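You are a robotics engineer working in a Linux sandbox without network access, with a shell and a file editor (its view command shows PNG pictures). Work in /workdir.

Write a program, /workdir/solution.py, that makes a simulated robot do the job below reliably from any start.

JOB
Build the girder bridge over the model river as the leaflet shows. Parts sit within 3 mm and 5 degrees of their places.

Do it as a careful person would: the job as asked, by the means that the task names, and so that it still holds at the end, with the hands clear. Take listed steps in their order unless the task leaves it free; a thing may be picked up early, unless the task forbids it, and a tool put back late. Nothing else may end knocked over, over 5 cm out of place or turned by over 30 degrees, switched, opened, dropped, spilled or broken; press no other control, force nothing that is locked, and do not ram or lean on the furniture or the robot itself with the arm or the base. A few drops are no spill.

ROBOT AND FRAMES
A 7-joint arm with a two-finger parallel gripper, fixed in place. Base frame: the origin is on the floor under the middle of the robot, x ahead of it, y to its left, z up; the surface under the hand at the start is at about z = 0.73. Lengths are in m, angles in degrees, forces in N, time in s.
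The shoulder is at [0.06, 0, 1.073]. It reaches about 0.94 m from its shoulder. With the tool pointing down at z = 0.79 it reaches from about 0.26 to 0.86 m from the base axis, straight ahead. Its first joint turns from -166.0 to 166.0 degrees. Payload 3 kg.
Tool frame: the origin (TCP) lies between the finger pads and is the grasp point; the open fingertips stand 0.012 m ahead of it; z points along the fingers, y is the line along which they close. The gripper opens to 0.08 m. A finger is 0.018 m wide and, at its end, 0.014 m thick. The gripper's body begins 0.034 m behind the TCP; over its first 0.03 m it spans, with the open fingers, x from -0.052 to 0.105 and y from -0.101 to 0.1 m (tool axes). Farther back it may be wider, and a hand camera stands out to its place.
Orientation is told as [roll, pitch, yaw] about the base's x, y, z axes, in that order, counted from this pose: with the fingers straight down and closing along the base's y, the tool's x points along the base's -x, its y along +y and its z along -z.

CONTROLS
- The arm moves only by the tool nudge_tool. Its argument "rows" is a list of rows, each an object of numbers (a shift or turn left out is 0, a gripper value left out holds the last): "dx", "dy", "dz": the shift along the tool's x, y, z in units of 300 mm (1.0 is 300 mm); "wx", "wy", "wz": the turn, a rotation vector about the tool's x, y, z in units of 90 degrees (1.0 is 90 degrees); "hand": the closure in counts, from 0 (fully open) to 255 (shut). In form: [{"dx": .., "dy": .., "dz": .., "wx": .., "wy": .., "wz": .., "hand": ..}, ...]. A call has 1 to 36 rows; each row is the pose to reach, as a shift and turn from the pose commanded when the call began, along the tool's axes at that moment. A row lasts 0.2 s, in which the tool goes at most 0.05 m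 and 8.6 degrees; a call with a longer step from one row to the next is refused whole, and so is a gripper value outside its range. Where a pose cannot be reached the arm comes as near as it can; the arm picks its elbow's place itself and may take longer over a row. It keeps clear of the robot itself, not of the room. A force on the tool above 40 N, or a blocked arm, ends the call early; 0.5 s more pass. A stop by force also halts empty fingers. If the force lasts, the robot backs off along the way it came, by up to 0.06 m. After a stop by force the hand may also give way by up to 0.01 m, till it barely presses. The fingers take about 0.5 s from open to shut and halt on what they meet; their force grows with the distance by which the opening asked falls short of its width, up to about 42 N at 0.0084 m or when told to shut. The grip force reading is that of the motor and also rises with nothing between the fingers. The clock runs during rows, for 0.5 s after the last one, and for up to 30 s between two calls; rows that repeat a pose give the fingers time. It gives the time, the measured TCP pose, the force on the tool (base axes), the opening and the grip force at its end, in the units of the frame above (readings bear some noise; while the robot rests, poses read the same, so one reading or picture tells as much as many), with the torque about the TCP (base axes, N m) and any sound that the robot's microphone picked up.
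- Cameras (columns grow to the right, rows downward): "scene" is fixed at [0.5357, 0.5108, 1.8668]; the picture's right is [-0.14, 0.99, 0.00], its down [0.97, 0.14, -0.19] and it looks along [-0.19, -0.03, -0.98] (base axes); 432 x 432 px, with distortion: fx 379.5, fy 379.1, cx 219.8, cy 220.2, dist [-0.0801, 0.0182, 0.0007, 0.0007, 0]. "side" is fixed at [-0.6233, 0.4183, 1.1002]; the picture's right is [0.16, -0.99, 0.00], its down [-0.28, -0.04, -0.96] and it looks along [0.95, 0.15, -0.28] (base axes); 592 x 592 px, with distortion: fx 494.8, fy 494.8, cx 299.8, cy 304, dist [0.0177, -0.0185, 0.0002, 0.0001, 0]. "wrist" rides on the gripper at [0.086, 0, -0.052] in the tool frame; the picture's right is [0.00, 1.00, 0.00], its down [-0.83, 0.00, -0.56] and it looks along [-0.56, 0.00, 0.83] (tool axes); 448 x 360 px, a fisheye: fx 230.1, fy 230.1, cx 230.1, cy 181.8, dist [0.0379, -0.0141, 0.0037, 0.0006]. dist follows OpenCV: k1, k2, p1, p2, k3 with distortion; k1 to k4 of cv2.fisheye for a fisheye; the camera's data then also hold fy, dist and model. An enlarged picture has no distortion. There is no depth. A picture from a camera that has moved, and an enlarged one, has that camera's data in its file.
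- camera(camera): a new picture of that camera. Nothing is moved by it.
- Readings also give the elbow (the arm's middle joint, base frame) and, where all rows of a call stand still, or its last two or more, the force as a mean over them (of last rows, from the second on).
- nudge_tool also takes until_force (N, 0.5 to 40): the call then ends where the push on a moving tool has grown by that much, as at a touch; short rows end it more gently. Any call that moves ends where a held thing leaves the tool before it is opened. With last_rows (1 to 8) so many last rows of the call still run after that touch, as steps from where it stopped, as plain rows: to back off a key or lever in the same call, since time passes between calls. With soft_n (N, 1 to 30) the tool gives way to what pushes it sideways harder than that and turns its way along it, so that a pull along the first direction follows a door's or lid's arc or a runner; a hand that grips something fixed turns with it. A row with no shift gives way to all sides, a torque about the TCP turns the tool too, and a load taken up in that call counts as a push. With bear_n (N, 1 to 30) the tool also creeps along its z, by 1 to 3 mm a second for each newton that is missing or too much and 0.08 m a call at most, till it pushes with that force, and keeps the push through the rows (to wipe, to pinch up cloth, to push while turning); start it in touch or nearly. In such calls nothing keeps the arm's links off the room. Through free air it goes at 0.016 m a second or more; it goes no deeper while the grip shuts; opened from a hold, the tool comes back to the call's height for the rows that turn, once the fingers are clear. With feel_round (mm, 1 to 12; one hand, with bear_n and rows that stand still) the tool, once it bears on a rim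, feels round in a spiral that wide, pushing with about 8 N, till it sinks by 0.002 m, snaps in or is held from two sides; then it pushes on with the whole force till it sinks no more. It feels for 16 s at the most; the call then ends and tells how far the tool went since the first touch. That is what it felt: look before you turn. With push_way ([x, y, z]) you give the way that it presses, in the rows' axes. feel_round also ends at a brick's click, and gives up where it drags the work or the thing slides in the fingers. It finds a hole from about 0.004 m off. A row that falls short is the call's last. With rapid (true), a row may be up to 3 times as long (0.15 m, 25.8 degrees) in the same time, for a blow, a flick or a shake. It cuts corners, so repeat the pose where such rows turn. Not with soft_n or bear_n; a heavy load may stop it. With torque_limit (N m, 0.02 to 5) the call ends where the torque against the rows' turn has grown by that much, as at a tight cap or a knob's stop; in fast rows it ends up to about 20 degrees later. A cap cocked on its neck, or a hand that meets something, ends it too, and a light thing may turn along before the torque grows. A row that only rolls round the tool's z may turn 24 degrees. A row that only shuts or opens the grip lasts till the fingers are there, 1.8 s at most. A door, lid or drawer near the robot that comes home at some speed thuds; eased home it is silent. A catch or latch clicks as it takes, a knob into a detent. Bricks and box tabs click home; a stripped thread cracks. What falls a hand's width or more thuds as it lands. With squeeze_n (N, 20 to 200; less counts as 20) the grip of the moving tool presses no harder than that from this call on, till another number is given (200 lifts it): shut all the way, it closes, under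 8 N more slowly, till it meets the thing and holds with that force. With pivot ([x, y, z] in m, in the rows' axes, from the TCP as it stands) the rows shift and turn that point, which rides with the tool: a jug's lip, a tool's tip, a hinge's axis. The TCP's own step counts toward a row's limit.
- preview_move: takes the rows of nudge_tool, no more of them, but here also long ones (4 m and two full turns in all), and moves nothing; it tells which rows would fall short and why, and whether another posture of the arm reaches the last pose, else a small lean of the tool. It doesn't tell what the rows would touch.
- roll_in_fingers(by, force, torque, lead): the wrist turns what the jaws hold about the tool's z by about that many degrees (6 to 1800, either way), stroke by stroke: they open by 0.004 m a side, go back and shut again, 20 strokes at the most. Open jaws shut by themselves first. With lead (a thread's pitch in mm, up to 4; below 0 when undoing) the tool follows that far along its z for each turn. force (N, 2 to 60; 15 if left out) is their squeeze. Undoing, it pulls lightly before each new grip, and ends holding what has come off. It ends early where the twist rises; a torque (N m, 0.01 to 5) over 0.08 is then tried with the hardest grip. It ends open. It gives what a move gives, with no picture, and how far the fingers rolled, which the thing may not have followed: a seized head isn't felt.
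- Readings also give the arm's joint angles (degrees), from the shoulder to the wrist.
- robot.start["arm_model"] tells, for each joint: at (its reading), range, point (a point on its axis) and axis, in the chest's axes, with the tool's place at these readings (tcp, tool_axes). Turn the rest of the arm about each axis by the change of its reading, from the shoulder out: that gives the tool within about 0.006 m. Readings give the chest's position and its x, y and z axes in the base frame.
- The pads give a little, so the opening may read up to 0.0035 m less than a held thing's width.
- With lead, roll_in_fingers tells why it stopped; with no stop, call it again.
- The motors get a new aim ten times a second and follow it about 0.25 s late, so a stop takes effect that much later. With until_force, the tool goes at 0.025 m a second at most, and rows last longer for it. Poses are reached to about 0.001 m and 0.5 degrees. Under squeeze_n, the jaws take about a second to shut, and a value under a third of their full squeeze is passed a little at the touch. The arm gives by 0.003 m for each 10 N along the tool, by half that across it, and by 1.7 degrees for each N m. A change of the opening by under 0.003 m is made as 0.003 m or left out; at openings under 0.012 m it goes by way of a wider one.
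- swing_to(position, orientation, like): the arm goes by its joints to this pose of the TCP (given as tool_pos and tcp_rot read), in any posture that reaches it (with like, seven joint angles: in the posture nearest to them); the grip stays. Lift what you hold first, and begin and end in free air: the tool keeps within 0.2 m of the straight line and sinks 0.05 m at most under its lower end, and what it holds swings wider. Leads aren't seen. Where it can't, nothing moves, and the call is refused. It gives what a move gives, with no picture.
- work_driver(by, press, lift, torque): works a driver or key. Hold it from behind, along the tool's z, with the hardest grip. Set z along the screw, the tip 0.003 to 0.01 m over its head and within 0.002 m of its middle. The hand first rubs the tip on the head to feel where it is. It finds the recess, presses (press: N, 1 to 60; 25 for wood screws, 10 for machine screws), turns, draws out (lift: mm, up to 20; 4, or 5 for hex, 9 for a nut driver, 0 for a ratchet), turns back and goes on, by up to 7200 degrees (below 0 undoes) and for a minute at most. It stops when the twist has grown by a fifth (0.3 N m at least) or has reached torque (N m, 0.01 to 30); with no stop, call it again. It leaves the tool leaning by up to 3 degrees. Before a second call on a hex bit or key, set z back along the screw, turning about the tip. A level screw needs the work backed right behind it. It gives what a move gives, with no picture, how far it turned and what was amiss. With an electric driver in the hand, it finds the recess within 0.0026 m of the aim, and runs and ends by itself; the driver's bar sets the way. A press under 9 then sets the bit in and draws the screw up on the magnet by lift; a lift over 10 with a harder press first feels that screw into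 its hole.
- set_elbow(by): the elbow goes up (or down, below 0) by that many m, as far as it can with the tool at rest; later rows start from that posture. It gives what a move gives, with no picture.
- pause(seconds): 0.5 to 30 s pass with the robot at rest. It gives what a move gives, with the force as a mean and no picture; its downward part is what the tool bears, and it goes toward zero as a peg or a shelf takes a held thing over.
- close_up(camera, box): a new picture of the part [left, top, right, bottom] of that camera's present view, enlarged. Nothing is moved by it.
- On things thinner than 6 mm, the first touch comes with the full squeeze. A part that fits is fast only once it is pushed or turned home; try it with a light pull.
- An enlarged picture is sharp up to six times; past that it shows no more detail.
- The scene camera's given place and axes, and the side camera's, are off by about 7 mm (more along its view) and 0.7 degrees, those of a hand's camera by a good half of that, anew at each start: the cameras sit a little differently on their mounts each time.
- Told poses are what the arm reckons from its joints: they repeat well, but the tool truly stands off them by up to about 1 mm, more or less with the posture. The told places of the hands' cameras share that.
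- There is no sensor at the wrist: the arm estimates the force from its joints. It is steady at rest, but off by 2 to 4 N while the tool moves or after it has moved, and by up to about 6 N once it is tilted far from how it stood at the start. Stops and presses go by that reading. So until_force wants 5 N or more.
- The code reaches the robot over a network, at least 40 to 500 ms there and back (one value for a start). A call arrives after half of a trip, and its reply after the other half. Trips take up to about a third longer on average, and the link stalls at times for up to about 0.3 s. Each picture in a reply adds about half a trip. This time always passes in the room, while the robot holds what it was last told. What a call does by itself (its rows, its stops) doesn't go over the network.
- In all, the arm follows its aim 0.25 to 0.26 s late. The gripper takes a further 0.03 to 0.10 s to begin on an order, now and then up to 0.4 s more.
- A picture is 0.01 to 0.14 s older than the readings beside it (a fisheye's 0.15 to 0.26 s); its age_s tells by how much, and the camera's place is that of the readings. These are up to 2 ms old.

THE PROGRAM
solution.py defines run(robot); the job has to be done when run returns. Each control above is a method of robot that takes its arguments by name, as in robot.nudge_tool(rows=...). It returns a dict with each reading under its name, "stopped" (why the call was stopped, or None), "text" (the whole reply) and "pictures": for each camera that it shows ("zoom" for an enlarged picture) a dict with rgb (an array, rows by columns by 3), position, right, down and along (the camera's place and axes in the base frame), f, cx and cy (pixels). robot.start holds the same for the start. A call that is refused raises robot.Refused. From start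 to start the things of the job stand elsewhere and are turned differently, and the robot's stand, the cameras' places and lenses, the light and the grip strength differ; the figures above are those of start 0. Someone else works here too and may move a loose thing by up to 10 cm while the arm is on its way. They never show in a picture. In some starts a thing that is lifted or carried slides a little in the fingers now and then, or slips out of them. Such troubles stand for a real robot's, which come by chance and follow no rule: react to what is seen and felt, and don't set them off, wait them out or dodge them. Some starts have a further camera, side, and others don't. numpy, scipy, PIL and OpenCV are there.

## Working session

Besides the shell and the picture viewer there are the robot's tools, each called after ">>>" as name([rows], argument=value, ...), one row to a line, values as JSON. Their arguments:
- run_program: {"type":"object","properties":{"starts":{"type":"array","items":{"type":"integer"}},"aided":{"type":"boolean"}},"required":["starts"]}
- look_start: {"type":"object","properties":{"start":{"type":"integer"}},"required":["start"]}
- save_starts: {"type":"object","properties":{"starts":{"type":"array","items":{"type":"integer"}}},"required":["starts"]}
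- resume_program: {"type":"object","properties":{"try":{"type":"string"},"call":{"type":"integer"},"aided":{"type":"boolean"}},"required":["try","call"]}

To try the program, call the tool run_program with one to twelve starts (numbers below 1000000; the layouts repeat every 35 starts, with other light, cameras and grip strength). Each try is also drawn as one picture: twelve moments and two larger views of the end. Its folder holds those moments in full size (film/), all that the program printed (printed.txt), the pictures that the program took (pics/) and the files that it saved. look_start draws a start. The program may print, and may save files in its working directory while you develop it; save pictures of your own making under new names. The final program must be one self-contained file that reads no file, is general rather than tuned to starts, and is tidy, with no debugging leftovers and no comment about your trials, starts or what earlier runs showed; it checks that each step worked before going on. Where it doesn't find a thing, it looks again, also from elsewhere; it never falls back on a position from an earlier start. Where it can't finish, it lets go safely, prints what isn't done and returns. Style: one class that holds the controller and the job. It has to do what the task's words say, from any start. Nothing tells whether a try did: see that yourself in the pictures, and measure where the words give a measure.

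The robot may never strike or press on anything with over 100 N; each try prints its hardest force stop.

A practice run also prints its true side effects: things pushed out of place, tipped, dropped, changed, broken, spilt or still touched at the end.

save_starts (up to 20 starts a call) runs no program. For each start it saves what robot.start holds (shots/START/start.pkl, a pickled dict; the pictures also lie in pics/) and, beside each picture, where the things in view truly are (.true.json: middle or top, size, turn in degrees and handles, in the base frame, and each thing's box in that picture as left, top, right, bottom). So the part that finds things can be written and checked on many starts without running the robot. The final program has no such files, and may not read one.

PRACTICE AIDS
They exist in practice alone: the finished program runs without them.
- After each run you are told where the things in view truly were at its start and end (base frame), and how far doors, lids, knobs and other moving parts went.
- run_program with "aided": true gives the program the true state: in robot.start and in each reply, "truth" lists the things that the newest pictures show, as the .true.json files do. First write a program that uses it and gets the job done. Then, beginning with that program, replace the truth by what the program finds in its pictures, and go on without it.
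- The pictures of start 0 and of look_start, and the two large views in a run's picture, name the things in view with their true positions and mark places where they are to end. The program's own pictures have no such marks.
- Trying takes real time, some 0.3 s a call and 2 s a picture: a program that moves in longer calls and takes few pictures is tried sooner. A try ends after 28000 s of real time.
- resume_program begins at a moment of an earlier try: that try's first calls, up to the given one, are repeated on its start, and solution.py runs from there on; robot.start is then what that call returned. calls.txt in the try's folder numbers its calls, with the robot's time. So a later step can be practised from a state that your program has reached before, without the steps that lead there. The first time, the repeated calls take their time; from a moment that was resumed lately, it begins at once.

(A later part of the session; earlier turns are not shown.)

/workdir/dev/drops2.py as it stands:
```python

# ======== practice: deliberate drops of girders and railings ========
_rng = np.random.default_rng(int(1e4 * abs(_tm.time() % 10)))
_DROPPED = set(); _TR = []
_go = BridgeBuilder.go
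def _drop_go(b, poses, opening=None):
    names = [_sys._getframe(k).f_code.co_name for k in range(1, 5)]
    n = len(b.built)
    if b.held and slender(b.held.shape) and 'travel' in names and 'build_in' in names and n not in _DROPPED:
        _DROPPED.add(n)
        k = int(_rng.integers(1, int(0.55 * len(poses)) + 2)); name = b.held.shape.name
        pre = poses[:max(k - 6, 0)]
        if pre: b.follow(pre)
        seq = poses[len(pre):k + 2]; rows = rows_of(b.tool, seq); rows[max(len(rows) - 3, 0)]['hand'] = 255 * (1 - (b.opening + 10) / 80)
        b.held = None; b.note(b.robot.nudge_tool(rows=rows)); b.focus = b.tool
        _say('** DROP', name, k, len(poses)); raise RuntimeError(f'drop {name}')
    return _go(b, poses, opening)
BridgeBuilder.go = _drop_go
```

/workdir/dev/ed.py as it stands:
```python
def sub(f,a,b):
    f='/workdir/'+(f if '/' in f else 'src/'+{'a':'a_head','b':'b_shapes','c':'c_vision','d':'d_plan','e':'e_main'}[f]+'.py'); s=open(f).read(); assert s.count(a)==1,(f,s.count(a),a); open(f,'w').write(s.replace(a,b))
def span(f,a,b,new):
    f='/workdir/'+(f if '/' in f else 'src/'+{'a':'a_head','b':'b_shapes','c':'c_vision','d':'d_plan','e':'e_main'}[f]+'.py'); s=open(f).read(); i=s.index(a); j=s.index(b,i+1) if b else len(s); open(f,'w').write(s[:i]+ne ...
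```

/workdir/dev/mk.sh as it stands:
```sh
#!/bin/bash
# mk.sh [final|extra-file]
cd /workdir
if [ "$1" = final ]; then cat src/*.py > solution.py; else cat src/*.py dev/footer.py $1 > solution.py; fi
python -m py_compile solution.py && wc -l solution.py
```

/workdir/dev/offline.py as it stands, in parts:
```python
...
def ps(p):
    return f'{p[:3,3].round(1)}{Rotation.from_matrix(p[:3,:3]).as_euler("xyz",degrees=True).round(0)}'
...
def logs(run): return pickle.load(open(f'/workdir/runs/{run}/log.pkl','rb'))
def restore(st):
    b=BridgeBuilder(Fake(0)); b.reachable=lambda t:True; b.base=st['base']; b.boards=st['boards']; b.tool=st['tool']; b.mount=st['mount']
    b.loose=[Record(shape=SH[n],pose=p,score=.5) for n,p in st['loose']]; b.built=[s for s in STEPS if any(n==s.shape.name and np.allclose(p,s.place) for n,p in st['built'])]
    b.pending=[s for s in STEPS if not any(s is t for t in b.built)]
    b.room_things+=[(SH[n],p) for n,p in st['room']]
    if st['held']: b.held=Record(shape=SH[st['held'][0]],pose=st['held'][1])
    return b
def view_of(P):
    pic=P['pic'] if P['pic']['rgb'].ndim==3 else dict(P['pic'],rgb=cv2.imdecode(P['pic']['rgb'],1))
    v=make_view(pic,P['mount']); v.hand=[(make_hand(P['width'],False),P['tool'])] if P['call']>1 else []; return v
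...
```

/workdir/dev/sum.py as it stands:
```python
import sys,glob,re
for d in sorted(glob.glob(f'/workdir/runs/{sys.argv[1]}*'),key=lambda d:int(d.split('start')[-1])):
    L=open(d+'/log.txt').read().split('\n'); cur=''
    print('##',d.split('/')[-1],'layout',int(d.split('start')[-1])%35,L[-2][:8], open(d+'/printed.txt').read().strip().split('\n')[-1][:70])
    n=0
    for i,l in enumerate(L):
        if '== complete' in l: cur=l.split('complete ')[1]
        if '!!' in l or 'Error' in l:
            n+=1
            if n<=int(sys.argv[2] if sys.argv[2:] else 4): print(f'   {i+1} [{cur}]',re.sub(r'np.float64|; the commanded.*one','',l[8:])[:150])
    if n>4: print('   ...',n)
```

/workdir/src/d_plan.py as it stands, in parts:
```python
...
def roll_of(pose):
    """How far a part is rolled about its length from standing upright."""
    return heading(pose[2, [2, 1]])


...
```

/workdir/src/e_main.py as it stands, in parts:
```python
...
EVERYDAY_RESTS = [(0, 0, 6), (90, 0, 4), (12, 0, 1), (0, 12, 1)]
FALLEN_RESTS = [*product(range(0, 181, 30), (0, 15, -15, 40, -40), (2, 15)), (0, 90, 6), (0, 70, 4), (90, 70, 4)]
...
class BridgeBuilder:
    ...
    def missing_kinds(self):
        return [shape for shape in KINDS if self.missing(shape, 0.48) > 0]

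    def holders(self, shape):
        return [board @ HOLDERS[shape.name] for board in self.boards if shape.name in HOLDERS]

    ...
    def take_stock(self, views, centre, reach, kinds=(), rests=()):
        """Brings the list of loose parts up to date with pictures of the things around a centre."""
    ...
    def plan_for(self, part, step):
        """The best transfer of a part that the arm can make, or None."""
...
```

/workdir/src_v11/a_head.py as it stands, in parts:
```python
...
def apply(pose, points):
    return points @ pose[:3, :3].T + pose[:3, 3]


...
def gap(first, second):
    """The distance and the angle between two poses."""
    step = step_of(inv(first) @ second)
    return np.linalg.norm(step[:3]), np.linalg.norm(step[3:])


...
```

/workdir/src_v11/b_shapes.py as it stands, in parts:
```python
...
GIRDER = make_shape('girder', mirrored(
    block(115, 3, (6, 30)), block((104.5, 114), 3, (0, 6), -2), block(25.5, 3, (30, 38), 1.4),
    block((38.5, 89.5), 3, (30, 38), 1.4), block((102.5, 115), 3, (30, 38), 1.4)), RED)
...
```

```bash
cd /workdir; cp -r src src_v12; n=$(grep -n 'DROP' runs/048_start1109/log.txt | sed -n 2p | cut -d: -f1); tail -n +$n runs/048_start1109/log.txt | grep -v ' pic \|  base \| misfit ' | grep -v "nudge [0-9]* \[\] t=.*w 80\.\|w 79\." | cut -c9-185 | sed 's/ e \[[^]]*\]//' | head -85; echo; grep -h "feel_" runs/048*/log.txt | cut -c9-150; grep -h STOOD runs/04[78]*/log.txt | cut -c9-170
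```

```text
** DROP girder 2 16
!! build_in drop girder []
== recover 5
  #178 nudge 2 [] t=323.9 [380.3 673.5 835.4] [-0.7, -9.2, 122.8] F [-1 -1 -1] w 22.7 q [52 24 81 -15 46 -53] 
  #179 nudge 4 [] t=325.6 [379.8 672.9 912.3] [-0.7, -9.2, 122.8] F [-1 -1 -2] w 22.7 q [45 26 81 -13 52 -53] 
== rescan 5
  loose girder [336.2 751.6 736.3][2.6 -0.5 -45.2] 0.56
  ?? UNKNOWN girder [0.346, 0.762, 0.75] -45.0 55
== complete girder 5
  plan 1.65 grasp [28 0 31.4][180 10 0] open 20.0 direct
  #188 nudge 11 [] t=341.4 [331.5 690.8 843.4] [-30.9, -9.3, 135.3] F [-1 -2 3] w 20.0 q [44 6 99 -48 7 -24] 
  #190 nudge 8 [] t=344.4 [360.4 722.7 822.6] [-2.5, -9.8, 135.2] F [-1 -1 0] w 20.0 q [63 32 66 -25 52 -60] 
  #191 set_e 0 ['by'] t=346.1 [360 723.1 823.3] [-2.6, -9.8, 135.2] F [-2 0 -1] w 20.0 q [59 11 67 -1 49 -70] 
  locate girder 0.0 [-0.2 0.8 1.7 -1.6 0.8 0.6] [336.6 752.3 737.9][1.1 0.3 -44.5] m=0.30/0.03 n=908
  locate girder 0.0 [0.2 -0.2 0.3 -1.7 0.9 0.5] [336.4 751.6 775.6][179.3 -0.6 -45] m=0.33/0.04 n=678
!! approach the girder is not where it was [0.29, 0.3, 0.29, 0.3, 0.26, 0.29, 0.26, 0.29]
== recover 5
  #193 nudge 2 [] t=348.5 [359.8 723.1 822.8] [-2.5, -9.8, 135.3] F [-2 -1 -1] w 27.0 q [59 11 67 -2 49 -70] 
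  #194 nudge 5 [] t=350.4 [357.5 719.8 913.9] [-2.5, -9.7, 135.2] F [-2 0 -2] w 27.0 q [50 12 69 -2 56 -69] 
== rescan 5
  ?? UNKNOWN girder [0.346, 0.762, 0.75] -45.0 55
== complete girder 5
  plan 2.39 grasp [42 0 31.4][180 10 0] open 20.0 direct
  #203 nudge 15 [] t=368.3 [344.7 684.5 841.5] [-28.5, -10.2, 135.1] F [-1 0 2] w 20.2 q [43 0 102 -16 5 -51] 
  #205 nudge 8 [] t=371.4 [372.3 714.6 821.4] [-0.5, -10.6, 135.0] F [-2 0 -1] w 20.2 q [60 18 65 -7 52 -69] 
  locate girder 1.0 [-1.9 -2.3 -3.3 -0.9 0.6 0.1] [332.8 752 731.8][-0.5 0.9 -44.8] m=0.31/0.03 n=866
  locate girder 1.0 [0.6 -1 3.6 1.4 0.9 0.2] [334.6 752.1 766.2][-179.1 0 -45.1] m=0.40/0.05 n=486
  plan 10.98 grasp [42 0 3.6][-5 -30 0] open 20.0 berth
  #209 nudge 8 [] t=403.6 [359.1 681.1 836] [-24.2, -18.3, 136.4] F [-2 0 1] w 20.2 q [46 17 101 -9 7 -65] 
  #211 nudge 9 [] t=407.0 [388 705.9 821.6] [3.4, -30.1, 135.9] F [-3 2 -2] w 20.2 q [65 33 65 1 52 -83] 
  #212 set_e 0 ['by'] t=408.6 [387.7 706.2 821.3] [3.9, -30.0, 135.7] F [-1 0 -2] w 20.2 q [61 9 64 27 56 -94] 
  locate girder 1.0 [0.3 -0.6 1.5 -2.2 0.6 0.2] [335.3 752.3 764.7][178.7 -0.5 -45.3] m=0.43/0.06 n=478
  locate girder 1.0 [0.5 0.7 -2.5 2.2 0.6 -0.1] [335.7 751.6 724.1][0.9 0 -45.4] m=0.40/0.10 n=733
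  plan 2.48 grasp [42 0 31.4][180 10 0] open 13.0 direct
  #216 nudge 10 [] t=413.9 [346 683.5 827.9] [-29.3, -10.1, 134.6] F [-1 -1 4] w 13.1 q [46 -10 101 20 3 -78] 
  #218 nudge 8 [] t=417.1 [371.4 713.9 819.1] [-0.9, -10.1, 134.9] F [-1 0 0] w 13.1 q [59 -7 66 19 53 -80] 
  locate girder 1.0 [-0.5 2.7 0.5 4.7 0 0.3] [337.2 753.9 724.6][5.6 0.1 -45.1] m=0.40/0.09 n=745
  locate girder 1.0 [0.8 -0.8 -0.7 -5.8 -0.4 0.1] [335.7 751.2 763.2][179.8 0.5 -45.2] m=0.41/0.05 n=472
  plan 1.86 grasp [42 0 30][180 0 0] open 13.0 direct
  #222 nudge 10 [] t=422.3 [317.1 693.9 837.3] [-33.8, 11.8, 133.6] F [0 -2 4] w 13.1 q [53 -39 99 0 15 -52] 
  #223 set_e 0 ['by'] t=424.1 [317.4 693.6 836.5] [-33.8, 11.9, 133.5] F [0 -2 3] w 13.1 q [47 -23 97 -35 19 -28] 
  #225 nudge 9 [] t=427.4 [361 717.9 819.5] [-5.4, 0.1, 135.2] F [-1 -1 -1] w 13.1 q [58 6 67 -10 50 -63] 
  locate girder 1.0 [0.3 10.5 1.5 15.3 -0.1 0.4] [344.8 760.9 727.2][21 -0.1 -44.7] m=0.47/0.11 n=692
  locate girder 1.0 [0.2 1.9 -4.2 12.5 0.1 0.2] [333 748.8 765.9][-146.5 -0.1 -44.9] m=0.43/0.06 n=442
!! approach there is no way to grip the girder [0.28, 0.25, 0.31, 0.29, 0.28, 0.29, 0.26, 0.28]
== recover 5
  #227 nudge 2 [] t=430.0 [361 718 819.6] [-5.4, 0.1, 135.2] F [-1 -1 -1] w 20.2 q [58 6 67 -10 50 -63] 
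  #228 nudge 5 [] t=431.9 [354.7 710.7 914.5] [-5.4, 0.1, 135.1] F [-1 -1 0] w 20.2 q [48 8 72 -10 57 -63] 
== rescan 5
  loose girder [335 750.1 738.9][0.1 -1.2 -45.5] 0.52
  ?? UNKNOWN girder [0.346, 0.762, 0.75] -45.0 55
== rescan 5
  ?? UNKNOWN girder [0.346, 0.762, 0.75] -45.0 55
== rescan 5
  loose girder [336.1 752.3 734.8][0.4 0.3 -44.9] 0.56
  ?? UNKNOWN girder [0.346, 0.762, 0.75] -45.0 55
== complete girder 5
  plan 2.39 grasp [42 0 31.4][180 10 0] open 20.0 direct
  #251 nudge 15 [] t=478.1 [345.1 683.4 842.2] [-28.2, -10.3, 135.0] F [-1 -2 2] w 19.8 q [43 1 102 -19 6 -49] 
  #253 nudge 8 [] t=481.2 [373.1 715.5 820.1] [-0.8, -10.2, 135.5] F [-1 0 -1] w 19.8 q [61 18 65 -7 52 -69] 
  locate girder 1.0 [0.7 -1.5 -1.4 -1.1 0 0.1] [335.5 750.8 733.4][-0.7 0.3 -44.9] m=0.29/0.02 n=805
  locate girder 1.0 [-0.2 -0.4 3.5 -1.6 2 0.2] [336.1 751.4 767.9][177.7 -1.7 -45] m=0.41/0.06 n=529
  plan 8.58 grasp [42 0 6.1][0 -30 0] open 20.0 berth
  #257 nudge 8 [] t=508.5 [355.3 680.5 836.9] [-25.5, -16.6, 134.2] F [-2 -1 3] w 19.8 q [45 12 102 -11 5 -59] 
  #259 nudge 9 [] t=511.8 [387 704 821.2] [2.9, -28.2, 133.4] F [-2 1 -2] w 19.8 q [64 34 69 -2 49 -79] 
  #260 set_e 0 ['by'] t=513.4 [386.9 704 821.5] [2.9, -28.3, 133.4] F [-2 1 -2] w 19.8 q [59 13 68 22 51 -90] 
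  locate girder 1.0 [0.6 -0.2 1.2 -0.4 -0.1 0.1] [336.7 751 766.8][177.3 -1.7 -45.2] m=0.41/0.06 n=480
  locate girder 1.0 [1.4 8.1 -0.4 13.7 0.1 0] [342.9 753.7 728][11 -1.5 -45.1] m=0.39/0.08 n=739
  plan 1.87 grasp [14 0 32.5][180 0 0] open 13.0 direct
  #264 nudge 14 [] t=519.5 [278.1 707.8 848.8] [-40.4, 25.1, 130.0] F [-2 -3 5] w 13.0 q [56 -44 94 -21 28 -32] 
  #265 set_e 0 ['by'] t=521.4 [279.6 707.4 848.7] [-40.5, 25.1, 129.8] F [0 -4 4] w 13.0 q [46 -12 90 -58 40 -13] 
  #267 nudge 9 [] t=524.7 [338.9 732.8 821.2] [-10.9, 1.5, 134.9] F [-1 0 -1] w 13.0 q [58 14 70 -24 46 -52] 
  locate girder 1.0 [-3.6 -5.3 -2 -7.5 1.7 0.3] [337 752.8 725][3.4 0.1 -44.6] m=0.48/0.12 n=638
  locate girder 1.0 [0.9 -1 -0.9 -7.2 -0.3 0.4] [336.7 751.2 763.8][176.2 0.4 -45] m=0.40/0.04 n=392
  plan 2.37 grasp [56 0 30][180 0 0] open 13.0 direct
  #271 nudge 7 [] t=529.2 [344.1 680.5 828.7] [-31.6, -0.1, 135.1] F [-1 -1 2] w 13.0 q [44 -6 99 -43 10 -27] 
  #273 nudge 8 [] t=532.3 [373.6 709.2 818.1] [-3.1, -0.2, 135.6] F [-1 0 0] w 13.0 q [60 18 65 -20 55 -60] 
  locate girder 1.0 [-0.8 1.6 0 3.3 -0.1 -0.3] [337.6 754.5 725.1][6.7 0 -44.9] m=0.41/0.10 n=757
  locate girder 1.0 [2.5 0.7 -3.1 10.3 0.5 0.3] [335.4 748.8 765.9][-163 -0.4 -45.4] m=0.44/0.06 n=481
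  #275 nudge 2 [] t=534.6 [372 708.5 799.6] [-6.5, -0.1, 135.1] F [-1 -1 0] w 13.0 q [60 17 69 -22 48 -58] 
  #276 nudge 5 ['until'] t=537.3 [374.9 712.9 768.5] [-6.9, -0.3, 135.1] F [-1 1 2] w 13.1 q [64 16 66 -23 46 -58] stopped in row 5: the force 
!! pick the fingers met something beside the girder []
== recover 5
  #277 nudge 2 [] t=538.8 [375.5 711.6 767.1] [-6.9, -0.3, 135.1] F [-1 1 0] w 20.2 q [64 16 66 -23 46 -58] 
  #278 nudge 8 [] t=541.3 [362.6 700 914.7] [-6.9, -0.3, 135.1] F [-2 -1 0] w 20.2 q [47 20 76 -20 54 -58] 

  STOOD? girder believed tilt 0.2 [259.9 674.9 852.8] [([0.514, 0.436, 0.815], 0), ([0.258, 0.675, 0.853], 90)]
  STOOD? girder believed tilt 0.1 [258.8 675 853.2] [([0.514, 0.436, 0.815], 0), ([0.428, 0.664, 0.749], 120)]
  STOOD? girder believed tilt 0.1 [244.2 554.4 852.1] [([0.514, 0.436, 0.815], 0), ([0.246, 0.555, 0.853], 90)]
  STOOD? girder believed tilt 0.1 [267.5 663.3 852.5] [([0.266, 0.663, 0.853], 90), ([0.507, 0.396, 0.815], 0)]
  STOOD? girder believed tilt -0.2 [267.8 662.9 852.6] [([0.269, 0.663, 0.853], 90), ([0.509, 0.398, 0.815], 0)]
  STOOD? railing believed tilt -0.0 [629.2 161 839.6] [([0.52, 0.389, 0.85], 0), ([0.629, 0.161, 0.84], 90)]
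  STOOD? girder believed tilt -0.1 [232.5 705.1 853.3] [([0.467, 0.468, 0.815], 0), ([0.231, 0.705, 0.853], 90)]
  STOOD? girder believed tilt 0.3 [232.9 705.3 853.8] [([0.467, 0.468, 0.815], 0), ([0.232, 0.705, 0.853], 90)]
  STOOD? girder believed tilt 0.1 [421.4 355.6 845.6] [([0.581, 0.361, 0.815], 0), ([0.421, 0.354, 0.845], 90)]
  STOOD? girder believed tilt -0.3 [235.5 721.9 853.7] [([0.235, 0.722, 0.853], 90), ([0.507, 0.429, 0.815], 0)]
  STOOD? railing believed tilt 0.2 [575.2 217 840.3] [([0.513, 0.417, 0.85], 0), ([0.575, 0.218, 0.84], 90)]
  STOOD? railing believed tilt -0.3 [576.3 216.9 840.6] [([0.513, 0.417, 0.85], 0), ([0.575, 0.217, 0.84], 90)]
  STOOD? girder believed tilt -0.1 [242.8 554 853.7] [([0.513, 0.435, 0.815], 0), ([0.243, 0.555, 0.853], 90)]
  STOOD? railing believed tilt 0.1 [209 724.2 840.2] [([0.208, 0.724, 0.84], 90), ([0.522, 0.423, 0.85], 0)]
  STOOD? girder believed tilt 0.4 [598.2 203.8 853.5] [([0.466, 0.467, 0.815], 0), ([0.597, 0.204, 0.853], 90)]
  STOOD? railing believed tilt -0.3 [555.6 255.9 840.5] [([0.554, 0.257, 0.84], 90), ([0.477, 0.455, 0.85], 0)]
```

```bash
cd /workdir; python - <<'E'
import sys; sys.path.insert(0,'/workdir/dev')
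from ed import sub, span
sub('e', '''        self.dead_ends = []
''', '''        self.dead_ends, self.visited = [], []
''')
sub('e', '''                part.score, part.merit = part.score + 0.3, part.merit + 0.05
''', '''                # Until the hand has been there, a holder is very likely to hold its part.
                untouched = all(gap(holder, pose)[0] > 20 for pose in self.visited)
                part.score, part.merit = part.score + 0.3 * untouched, part.merit + 0.05 * untouched
''')
sub('e', '''            self.focus = part.pose
            for looks''', '''            self.focus = part.pose
            self.visited.append(part.pose)
            for looks''')
E
cat > tmp/rs.py <<'E'
import sys; sys.path.insert(0,'/workdir/dev')
from offline import *
run=sys.argv[1]; P,_=logs(run); first=int(sys.argv[2]); n=0
for i,p in enumerate(P):
    if 'state' not in p or p['call']<first or p['where']!='look' or P[i-1]['where']!='look': continue
    b=restore(p['state']); views=[view_of(P[i-1]),view_of(p)]
    tr=[t for t in p['truth'] if 'girder' in t['name'] and t['tilt']>5]
    if not tr: continue
    for q in b.loose: q.merit=.1
    b.loose=[q for q in b.loose if q.shape is not GIRDER]; b.visited=b.holders(GIRDER); spot=np.multiply(tr[0]['centre'],1000); t0=time.time()
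    b.take_stock(views,spot,200)
    for rests in (EVERYDAY_RESTS,FALLEN_RESTS): b.take_stock(views,spot,200,b.missing_kinds(),rests)
    print(i,p['call'],tr[0]['centre'],tr[0]['tilt'],[(apply(q.pose,q.shape.middle).round(),round(roll_of(q.pose)),round(q.score,2),round(q.merit,2)) for q in b.loose if q.shape is GIRDER],f'{time.time()-t0:.0f}s',flush=True)
    n+=1
    if n==1:
        part=[q for q in b.loose if q.shape is GIRDER][0]; pl=b.plan_for(part,b.pending[0]); print('   plan',pl and (pl.cost,ps(pl.grasp),pl.opening,pl.rough))
    if n>4: break
E
python tmp/rs.py 048_start1109 180
```

```text
51 185 [0.346, 0.762, 0.75] 55 [(array([345., 761., 751.]), 53, np.float64(0.59), np.float64(0.34))] 19s
   plan (np.float64(19.21097587623223), '[ 0.   5.  36.8][135.   7.  -7.]', np.float64(28.0), True)
55 200 [0.346, 0.762, 0.75] 55 [(array([345., 762., 751.]), 54, np.float64(0.6), np.float64(0.35))] 19s
65 234 [0.346, 0.762, 0.75] 55 [(array([344., 763., 752.]), 54, np.float64(0.58), np.float64(0.37))] 5s
67 241 [0.346, 0.762, 0.75] 55 [] 15s
69 248 [0.346, 0.762, 0.75] 55 [(array([346., 762., 751.]), 54, np.float64(0.61), np.float64(0.35))] 17s
```

```bash
cd /workdir; dev/mk.sh dev/drops2.py; df -h /workdir | tail -1
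```

```text
1793 solution.py
/dev/vda        252G  7.2G   74G   9% /
```

>>> run_program(starts=[1109,1085,1088,1111,1116,1099], aided=true)

```text
start 1109: the program ran to its end; ended at 1797 s after 513 calls; force stops 0; side effects: none; picture: runs/049_start1109/film.png
truly, at the start (base frame, m): river base middle [0.557, 0.38, 0.742], turned 50.0 degrees; stone pier middle [0.142, 0.654, 0.765], turned 152.0 degrees; pier cap middle [0.197, 0.737, 0.746], turned 15.0 degrees; plate girder middle [0.336, 0.749, 0.757], turned -45.0 degrees; cross beam middle [0.191, 0.522, 0.748], turned -88.0 degrees; cross beam middle [0.281, 0.524, 0.748], turned -47.0 degrees; bridge railing middle [0.306, 0.719, 0.758], turned -45.0 degrees; stone pier middle [0.752, 0.07, 0.765], turned -43.0 degrees; pier cap middle [0.685, 0.129, 0.746], turned 143.0 degrees; plate girder middle [0.825, 0.293, 0.757], turned -43.0 degrees; cross beam middle [0.655, 0.159, 0.748], turned -43.0 degrees; cross beam middle [0.617, 0.194, 0.748], turned -43.0 degrees; bridge railing middle [0.797, 0.263, 0.758], turned -43.0 degrees; track deck middle [0.753, 0.215, 0.747], turned -43.0 degrees; bridge deck board middle [0.746, 0.208, 0.743], turned -43.0 degrees
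truly, at the end (base frame, m): river base middle [0.557, 0.38, 0.742], turned 49.0 degrees; stone pier middle [0.612, 0.445, 0.773], turned 50.0 degrees; pier cap middle [0.613, 0.445, 0.8], turned 49.0 degrees; plate girder middle [0.58, 0.36, 0.815], turned -131.0 degrees; cross beam middle [0.191, 0.522, 0.748], turned -88.0 degrees; cross beam middle [0.281, 0.525, 0.748], turned -47.0 degrees; bridge railing middle [0.307, 0.72, 0.758], turned -45.0 degrees; stone pier middle [0.502, 0.316, 0.773], turned 50.0 degrees; pier cap middle [0.502, 0.316, 0.8], turned -131.0 degrees; plate girder middle [0.71, 0.253, 0.756], turned -39.0 degrees; cross beam middle [0.655, 0.159, 0.748], turned -43.0 degrees; cross beam middle [0.617, 0.194, 0.748], turned -43.0 degrees; bridge railing middle [0.796, 0.262, 0.758], turned -43.0 degrees; track deck middle [0.752, 0.214, 0.747], turned -42.0 degrees; bridge deck board middle [0.747, 0.208, 0.743], turned -43.0 degrees; bridge leaflet middle [0.779, 0.65, 0.863], turned -49.0 degrees
Trouble: the fingers met something beside the cap.
Trouble: drop girder.
Trouble: the girder is not where it was.
Trouble: the girder is not where it was.
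Trouble: the fingers met something beside the girder.
Trouble: the fingers met something beside the girder.
Trouble: the fingers met something beside the girder.
Trouble: the girder is not where it was.
Trouble: the fingers met something beside the girder.
Trouble: the fingers met something beside the girder.
Trouble: the fingers met something beside the girder.
Stopped: 'dev abort: too many troubles on one step'.
Not built in: girder, cross beam, cross beam, cross beam, cross beam, track, railing, railing.

start 1085: the program ran to its end; ended at 1149 s after 657 calls; force stops 0; side effects: none; picture: runs/049_start1085/film.png
truly, at the start (base frame, m): river base middle [0.358, 0.445, 0.742], turned 37.0 degrees; stone pier middle [0.019, 0.767, 0.765], turned -54.0 degrees; pier cap middle [0.136, 0.681, 0.746], turned -162.0 degrees; plate girder middle [0.126, 0.832, 0.757], turned -40.0 degrees; cross beam middle [-0.055, 0.657, 0.748], turned -64.0 degrees; cross beam middle [0.06, 0.56, 0.748], turned -31.0 degrees; bridge railing middle [0.099, 0.8, 0.758], turned -40.0 degrees; stone pier middle [0.594, 0.088, 0.746], turned 146.0 degrees; pier cap middle [0.487, 0.171, 0.746], turned -44.0 degrees; plate girder middle [0.615, 0.345, 0.757], turned -44.0 degrees; cross beam middle [0.442, 0.215, 0.748], turned -44.0 degrees; cross beam middle [0.365, 0.215, 0.748], turned -60.0 degrees; bridge railing middle [0.586, 0.315, 0.758], turned -44.0 degrees; track deck middle [0.54, 0.268, 0.747], turned -44.0 degrees; bridge deck board middle [0.534, 0.262, 0.743], turned -44.0 degrees
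truly, at the end (base frame, m): river base middle [0.36, 0.443, 0.742], turned 37.0 degrees; stone pier middle [0.292, 0.391, 0.773], turned -143.0 degrees; pier cap middle [0.428, 0.494, 0.8], turned -143.0 degrees; plate girder middle [0.378, 0.419, 0.815], turned -143.0 degrees; cross beam middle [0.386, 0.462, 0.831], turned -143.0 degrees; cross beam middle [0.335, 0.423, 0.831], turned -143.0 degrees; bridge railing middle [0.332, 0.478, 0.85], turned -142.0 degrees; stone pier middle [0.428, 0.494, 0.773], turned 37.0 degrees; pier cap middle [0.293, 0.391, 0.8], turned 37.0 degrees; plate girder middle [0.342, 0.466, 0.815], turned -143.0 degrees; cross beam middle [0.436, 0.501, 0.831], turned 38.0 degrees; cross beam middle [0.283, 0.384, 0.831], turned 38.0 degrees; bridge railing middle [0.387, 0.408, 0.85], turned -143.0 degrees; track deck middle [0.359, 0.442, 0.838], turned -143.0 degrees; bridge leaflet middle [0.643, 0.626, 0.863], turned -33.0 degrees; bridge deck board middle [0.535, 0.262, 0.743], turned -44.0 degrees
Trouble: drop girder.
Trouble: the girder has slipped from the fingers.
Trouble: the fingers met something beside the girder.
Trouble: drop girder.
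Trouble: drop railing.
Trouble: drop railing.
The bridge is built.

start 1088: the program ran to its end; ended at 1150 s after 669 calls; force stops 0; side effects: none; picture: runs/049_start1088/film.png
truly, at the start (base frame, m): river base middle [0.427, 0.447, 0.742], turned -103.0 degrees; stone pier middle [0.142, 0.646, 0.765], turned -140.0 degrees; pier cap middle [0.119, 0.512, 0.745], turned -109.0 degrees; plate girder middle [0.259, 0.764, 0.757], turned -44.0 degrees; cross beam middle [0.276, 0.621, 0.748], turned -142.0 degrees; cross beam middle [0.206, 0.565, 0.748], turned 6.0 degrees; bridge railing middle [0.23, 0.734, 0.758], turned -44.0 degrees; stone pier middle [0.785, 0.079, 0.757], turned 143.0 degrees; pier cap middle [0.553, 0.086, 0.746], turned -38.0 degrees; plate girder middle [0.728, 0.297, 0.757], turned -45.0 degrees; cross beam middle [0.599, 0.179, 0.748], turned 35.0 degrees; cross beam middle [0.476, 0.24, 0.736], turned 135.0 degrees; bridge railing middle [0.699, 0.267, 0.758], turned -45.0 degrees; track deck middle [0.653, 0.221, 0.747], turned -45.0 degrees; bridge deck board middle [0.646, 0.215, 0.743], turned -45.0 degrees
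truly, at the end (base frame, m): river base middle [0.427, 0.447, 0.742], turned -103.0 degrees; stone pier middle [0.446, 0.529, 0.773], turned -103.0 degrees; pier cap middle [0.445, 0.53, 0.8], turned -103.0 degrees; plate girder middle [0.456, 0.441, 0.815], turned -103.0 degrees; cross beam middle [0.447, 0.541, 0.831], turned -103.0 degrees; cross beam middle [0.433, 0.478, 0.831], turned -102.0 degrees; bridge railing middle [0.383, 0.457, 0.85], turned -102.0 degrees; stone pier middle [0.408, 0.364, 0.773], turned 77.0 degrees; pier cap middle [0.408, 0.365, 0.8], turned 77.0 degrees; plate girder middle [0.397, 0.453, 0.815], turned -103.0 degrees; cross beam middle [0.406, 0.353, 0.831], turned 78.0 degrees; cross beam middle [0.42, 0.416, 0.831], turned 78.0 degrees; bridge railing middle [0.471, 0.437, 0.85], turned 78.0 degrees; track deck middle [0.426, 0.446, 0.838], turned -102.0 degrees; bridge leaflet middle [0.771, 0.609, 0.863], turned -37.0 degrees; bridge deck board middle [0.645, 0.213, 0.743], turned -44.0 degrees
Trouble: the pier is not where it was.
Trouble: drop girder.
Trouble: drop girder.
Trouble: the arm fell short of its aim.
Trouble: drop railing.
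Trouble: drop railing.
The bridge is built.

start 1111: the program ran to its end; ended at 1227 s after 676 calls; force stops 0; side effects: none; picture: runs/049_start1111/film.png
truly, at the start (base frame, m): river base middle [0.646, 0.052, 0.742], turned -18.0 degrees; stone pier middle [0.519, 0.416, 0.765], turned 142.0 degrees; pier cap middle [0.69, 0.346, 0.746], turned -176.0 degrees; plate girder middle [0.782, 0.339, 0.757], turned -90.0 degrees; cross beam middle [0.593, 0.312, 0.748], turned 63.0 degrees; cross beam middle [0.542, 0.243, 0.748], turned -69.0 degrees; bridge railing middle [0.74, 0.339, 0.758], turned -90.0 degrees; stone pier middle [0.546, -0.342, 0.765], turned 121.0 degrees; pier cap middle [0.549, -0.26, 0.746], turned -100.0 degrees; plate girder middle [0.764, -0.269, 0.757], turned -100.0 degrees; cross beam middle [0.523, -0.178, 0.748], turned 77.0 degrees; cross beam middle [0.515, -0.213, 0.748], turned 82.0 degrees; bridge railing middle [0.723, -0.262, 0.758], turned -100.0 degrees; track deck middle [0.659, -0.25, 0.747], turned -100.0 degrees
truly, at the end (base frame, m): river base middle [0.646, 0.052, 0.742], turned -18.0 degrees; stone pier middle [0.565, 0.078, 0.773], turned 162.0 degrees; pier cap middle [0.727, 0.026, 0.8], turned 162.0 degrees; plate girder middle [0.637, 0.023, 0.815], turned 162.0 degrees; cross beam middle [0.677, 0.042, 0.831], turned -18.0 degrees; cross beam middle [0.554, 0.081, 0.831], turned -18.0 degrees; bridge railing middle [0.631, 0.009, 0.85], turned 162.0 degrees; stone pier middle [0.727, 0.026, 0.773], turned 162.0 degrees; pier cap middle [0.565, 0.078, 0.8], turned -18.0 degrees; plate girder middle [0.656, 0.081, 0.815], turned -18.0 degrees; cross beam middle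 [0.737, 0.022, 0.831], turned 161.0 degrees; cross beam middle [0.616, 0.062, 0.831], turned 162.0 degrees; bridge railing middle [0.66, 0.094, 0.85], turned -18.0 degrees; track deck middle [0.646, 0.052, 0.838], turned -18.0 degrees; bridge leaflet middle [1.004, 0.03, 0.863], turned -89.0 degrees; bridge parts board middle [0.678, 0.341, 0.743], turned -91.0 degrees
Trouble: drop girder.
Trouble: the fingers did not close on the girder.
Trouble: drop girder.
Trouble: drop railing.
Trouble: drop railing.
Trouble: the arm fell short of its aim.
The bridge is built.

start 1116: the program ran to its end; ended at 1220 s after 700 calls; force stops 1, the hardest at 40 N; side effects: none; picture: runs/049_start1116/film.png
truly, at the start (base frame, m): river base middle [0.466, 0.444, 0.742], turned -43.0 degrees; stone pier middle [0.145, 0.569, 0.765], turned 18.0 degrees; pier cap middle [0.281, 0.574, 0.746], turned 83.0 degrees; plate girder middle [0.3, 0.753, 0.757], turned -41.0 degrees; cross beam middle [0.208, 0.489, 0.748], turned -27.0 degrees; cross beam middle [0.14, 0.786, 0.736], turned 132.0 degrees; bridge railing middle [0.273, 0.721, 0.758], turned -41.0 degrees; stone pier middle [0.653, 0.036, 0.765], turned 57.0 degrees; pier cap middle [0.593, 0.11, 0.746], turned -47.0 degrees; plate girder middle [0.73, 0.277, 0.757], turned -47.0 degrees; cross beam middle [0.493, 0.147, 0.748], turned 39.0 degrees; cross beam middle [0.513, 0.222, 0.748], turned -162.0 degrees; bridge railing middle [0.7, 0.249, 0.758], turned -47.0 degrees; track deck middle [0.652, 0.204, 0.747], turned -47.0 degrees; bridge parts board middle [0.224, 0.666, 0.743], turned -41.0 degrees
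truly, at the end (base frame, m): river base middle [0.466, 0.444, 0.742], turned -43.0 degrees; stone pier middle [0.405, 0.503, 0.773], turned -43.0 degrees; pier cap middle [0.405, 0.504, 0.8], turned -45.0 degrees; plate girder middle [0.487, 0.467, 0.815], turned -44.0 degrees; cross beam middle [0.396, 0.512, 0.831], turned -44.0 degrees; cross beam middle [0.443, 0.468, 0.831], turned -44.0 degrees; bridge railing middle [0.497, 0.477, 0.85], turned -44.0 degrees; stone pier middle [0.528, 0.386, 0.773], turned 137.0 degrees; pier cap middle [0.528, 0.386, 0.8], turned -44.0 degrees; plate girder middle [0.445, 0.423, 0.815], turned 136.0 degrees; cross beam middle [0.489, 0.423, 0.831], turned -43.0 degrees; cross beam middle [0.535, 0.379, 0.831], turned 136.0 degrees; bridge railing middle [0.436, 0.413, 0.85], turned -44.0 degrees; track deck middle [0.467, 0.445, 0.838], turned -44.0 degrees; bridge leaflet middle [0.697, 0.643, 0.863], turned -40.0 degrees; bridge deck board middle [0.643, 0.2, 0.743], turned -48.0 degrees
Trouble: drop girder.
Trouble: drop girder.
Trouble: drop railing.
Trouble: the railing cannot be made out in the fingers.
Trouble: drop railing.
The bridge is built.

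start 1099: the program ran to its end; ended at 1294 s after 584 calls; force stops 0; side effects: none; picture: runs/049_start1099/film.png
truly, at the start (base frame, m): river base middle [0.445, 0.448, 0.742], turned 52.0 degrees; stone pier middle [0.104, 0.812, 0.765], turned 38.0 degrees; pier cap middle [0.056, 0.605, 0.746], turned -160.0 degrees; plate girder middle [0.243, 0.808, 0.757], turned -47.0 degrees; cross beam middle [0.02, 0.734, 0.748], turned -27.0 degrees; cross beam middle [0.236, 0.652, 0.748], turned -18.0 degrees; bridge railing middle [0.213, 0.779, 0.758], turned -47.0 degrees; stone pier middle [0.594, 0.095, 0.765], turned 25.0 degrees; pier cap middle [0.559, 0.165, 0.746], turned -53.0 degrees; plate girder middle [0.712, 0.318, 0.757], turned -53.0 degrees; cross beam middle [0.482, 0.185, 0.748], turned 149.0 degrees; cross beam middle [0.485, 0.298, 0.748], turned -44.0 degrees; bridge railing middle [0.678, 0.292, 0.758], turned -53.0 degrees; track deck middle [0.697, 0.149, 0.743], turned -50.0 degrees; bridge parts board middle [0.159, 0.729, 0.743], turned -47.0 degrees
truly, at the end (base frame, m): river base middle [0.445, 0.448, 0.742], turned 52.0 degrees; stone pier middle [0.497, 0.516, 0.773], turned 52.0 degrees; pier cap middle [0.497, 0.516, 0.8], turned -128.0 degrees; plate girder middle [0.468, 0.43, 0.815], turned -128.0 degrees; cross beam middle [0.425, 0.423, 0.831], turned 52.0 degrees; cross beam middle [0.503, 0.524, 0.831], turned 52.0 degrees; bridge railing middle [0.213, 0.78, 0.758], turned -47.0 degrees; stone pier middle [0.392, 0.381, 0.773], turned 52.0 degrees; pier cap middle [0.393, 0.381, 0.8], turned 52.0 degrees; plate girder middle [0.421, 0.466, 0.815], turned -128.0 degrees; cross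 beam middle [0.386, 0.372, 0.831], turned -128.0 degrees; cross beam middle [0.466, 0.318, 0.736], turned -44.0 degrees; bridge railing middle [0.68, 0.293, 0.758], turned -52.0 degrees; track deck middle [0.698, 0.148, 0.743], turned -51.0 degrees; bridge leaflet middle [0.712, 0.666, 0.863], turned -64.0 degrees; bridge deck board middle [0.622, 0.247, 0.743], turned -52.0 degrees
Trouble: drop girder.
Trouble: the fingers did not close on the girder.
Trouble: drop girder.
Trouble: the cross beam has slipped from the fingers.
Trouble: there is no way to grip the cross beam.
Trouble: there is no way to grip the cross beam.
Trouble: there is no way to grip the cross beam.
Trouble: there is no way to grip the cross beam.
Trouble: there is no way to grip the cross beam.
Trouble: there is no way to grip the cross beam.
Trouble: there is no way to grip the cross beam.
Trouble: there is no way to grip the cross beam.
Trouble: there is no way to grip the cross beam.
Stopped: 'dev abort: too many troubles on one step'.
Not built in: cross beam, track, railing, railing.
```

```bash
cd /workdir; ls; wc -l src/*.py; cat dev/mk.sh; python dev/sum.py 049 | tail -60
```

```text
__pycache__
dev
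pics
runs
shots
solution.py
src
src_v1
src_v10
src_v11
src_v12
src_v2
src_v3
src_v4
src_v5
src_v6
src_v7
src_v8
src_v9
start0
tmp
   80 src/a_head.py
  158 src/b_shapes.py
  339 src/c_vision.py
  232 src/d_plan.py
  862 src/e_main.py
 1671 total
#!/bin/bash
# mk.sh [final|extra-file]
cd /workdir
if [ "$1" = final ]; then cat src/*.py > solution.py; else cat src/*.py dev/footer.py $1 > solution.py; fi
python -m py_compile solution.py && wc -l solution.py
## 049_start1085 layout 0 [ 1599]  The bridge is built.
   199 [girder 4] !! build_in drop girder []
   299 [girder 5] !! go the girder has slipped from the fingers []
   324 [girder 5] !! pick the fingers met something beside the girder []
   379 [girder 5] !! build_in drop girder []
   ... 6
## 049_start1088 layout 3 [ 1596]  The bridge is built.
   50 [pier 0] !! approach the pier is not where it was [0.41, 0.35, 0.41, 0.27, 0.41, 0.23, 0.22, 0.21]
   205 [girder 4] !! build_in drop girder []
   342 [girder 5] !! build_in drop girder []
   432 [girder 5] !! go the arm fell short of its aim []
   ... 6
## 049_start1099 layout 14 [ 2304]  Not built in: cross beam, track, railing, railing.
   177 [girder 4] !! build_in drop girder []
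   225 [girder 5] !! pick the fingers did not close on the girder []
   281 [girder 5] !! build_in drop girder []
   482 [cross beam 8] !! go the cross beam has slipped from the fingers []
   ... 13
## 049_start1109 layout 24 [ 3488]  Not built in: girder, cross beam, cross beam, cross beam, cross beam, 
   106 [cap 2] !! pick the fingers met something beside the cap []
   186 [girder 4] !! build_in drop girder []
   245 [girder 5] !! approach the girder is not where it was [0.28, 0.27, 0.28, 0.28, 0.26, 0.28, 0.26, 0.28]
   272 [girder 5] !! approach the girder is not where it was [0.23, 0.22, 0.21, 0.23, 0.24, 0.22, 0.26, 0.24]
   ... 11
## 049_start1111 layout 26 [ 1965]  The bridge is built.
   176 [girder 4] !! build_in drop girder []
   262 [girder 5] !! pick the fingers did not close on the girder []
   339 [girder 5] !! build_in drop girder []
   629 [railing 11] !! build_in drop railing []
   ... 6
## 049_start1116 layout 31 [ 1721]  The bridge is built.
   171 [girder 4] !! build_in drop girder []
   287 [girder 5] !! build_in drop girder []
   562 [railing 11] !! build_in drop railing []
   610 [railing 11] !! build_in the railing cannot be made out in the fingers [0.72, 0.63, 0.63, 0.43, 0.53, 0.44, 0.4, 0.56]
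   ... 5
```

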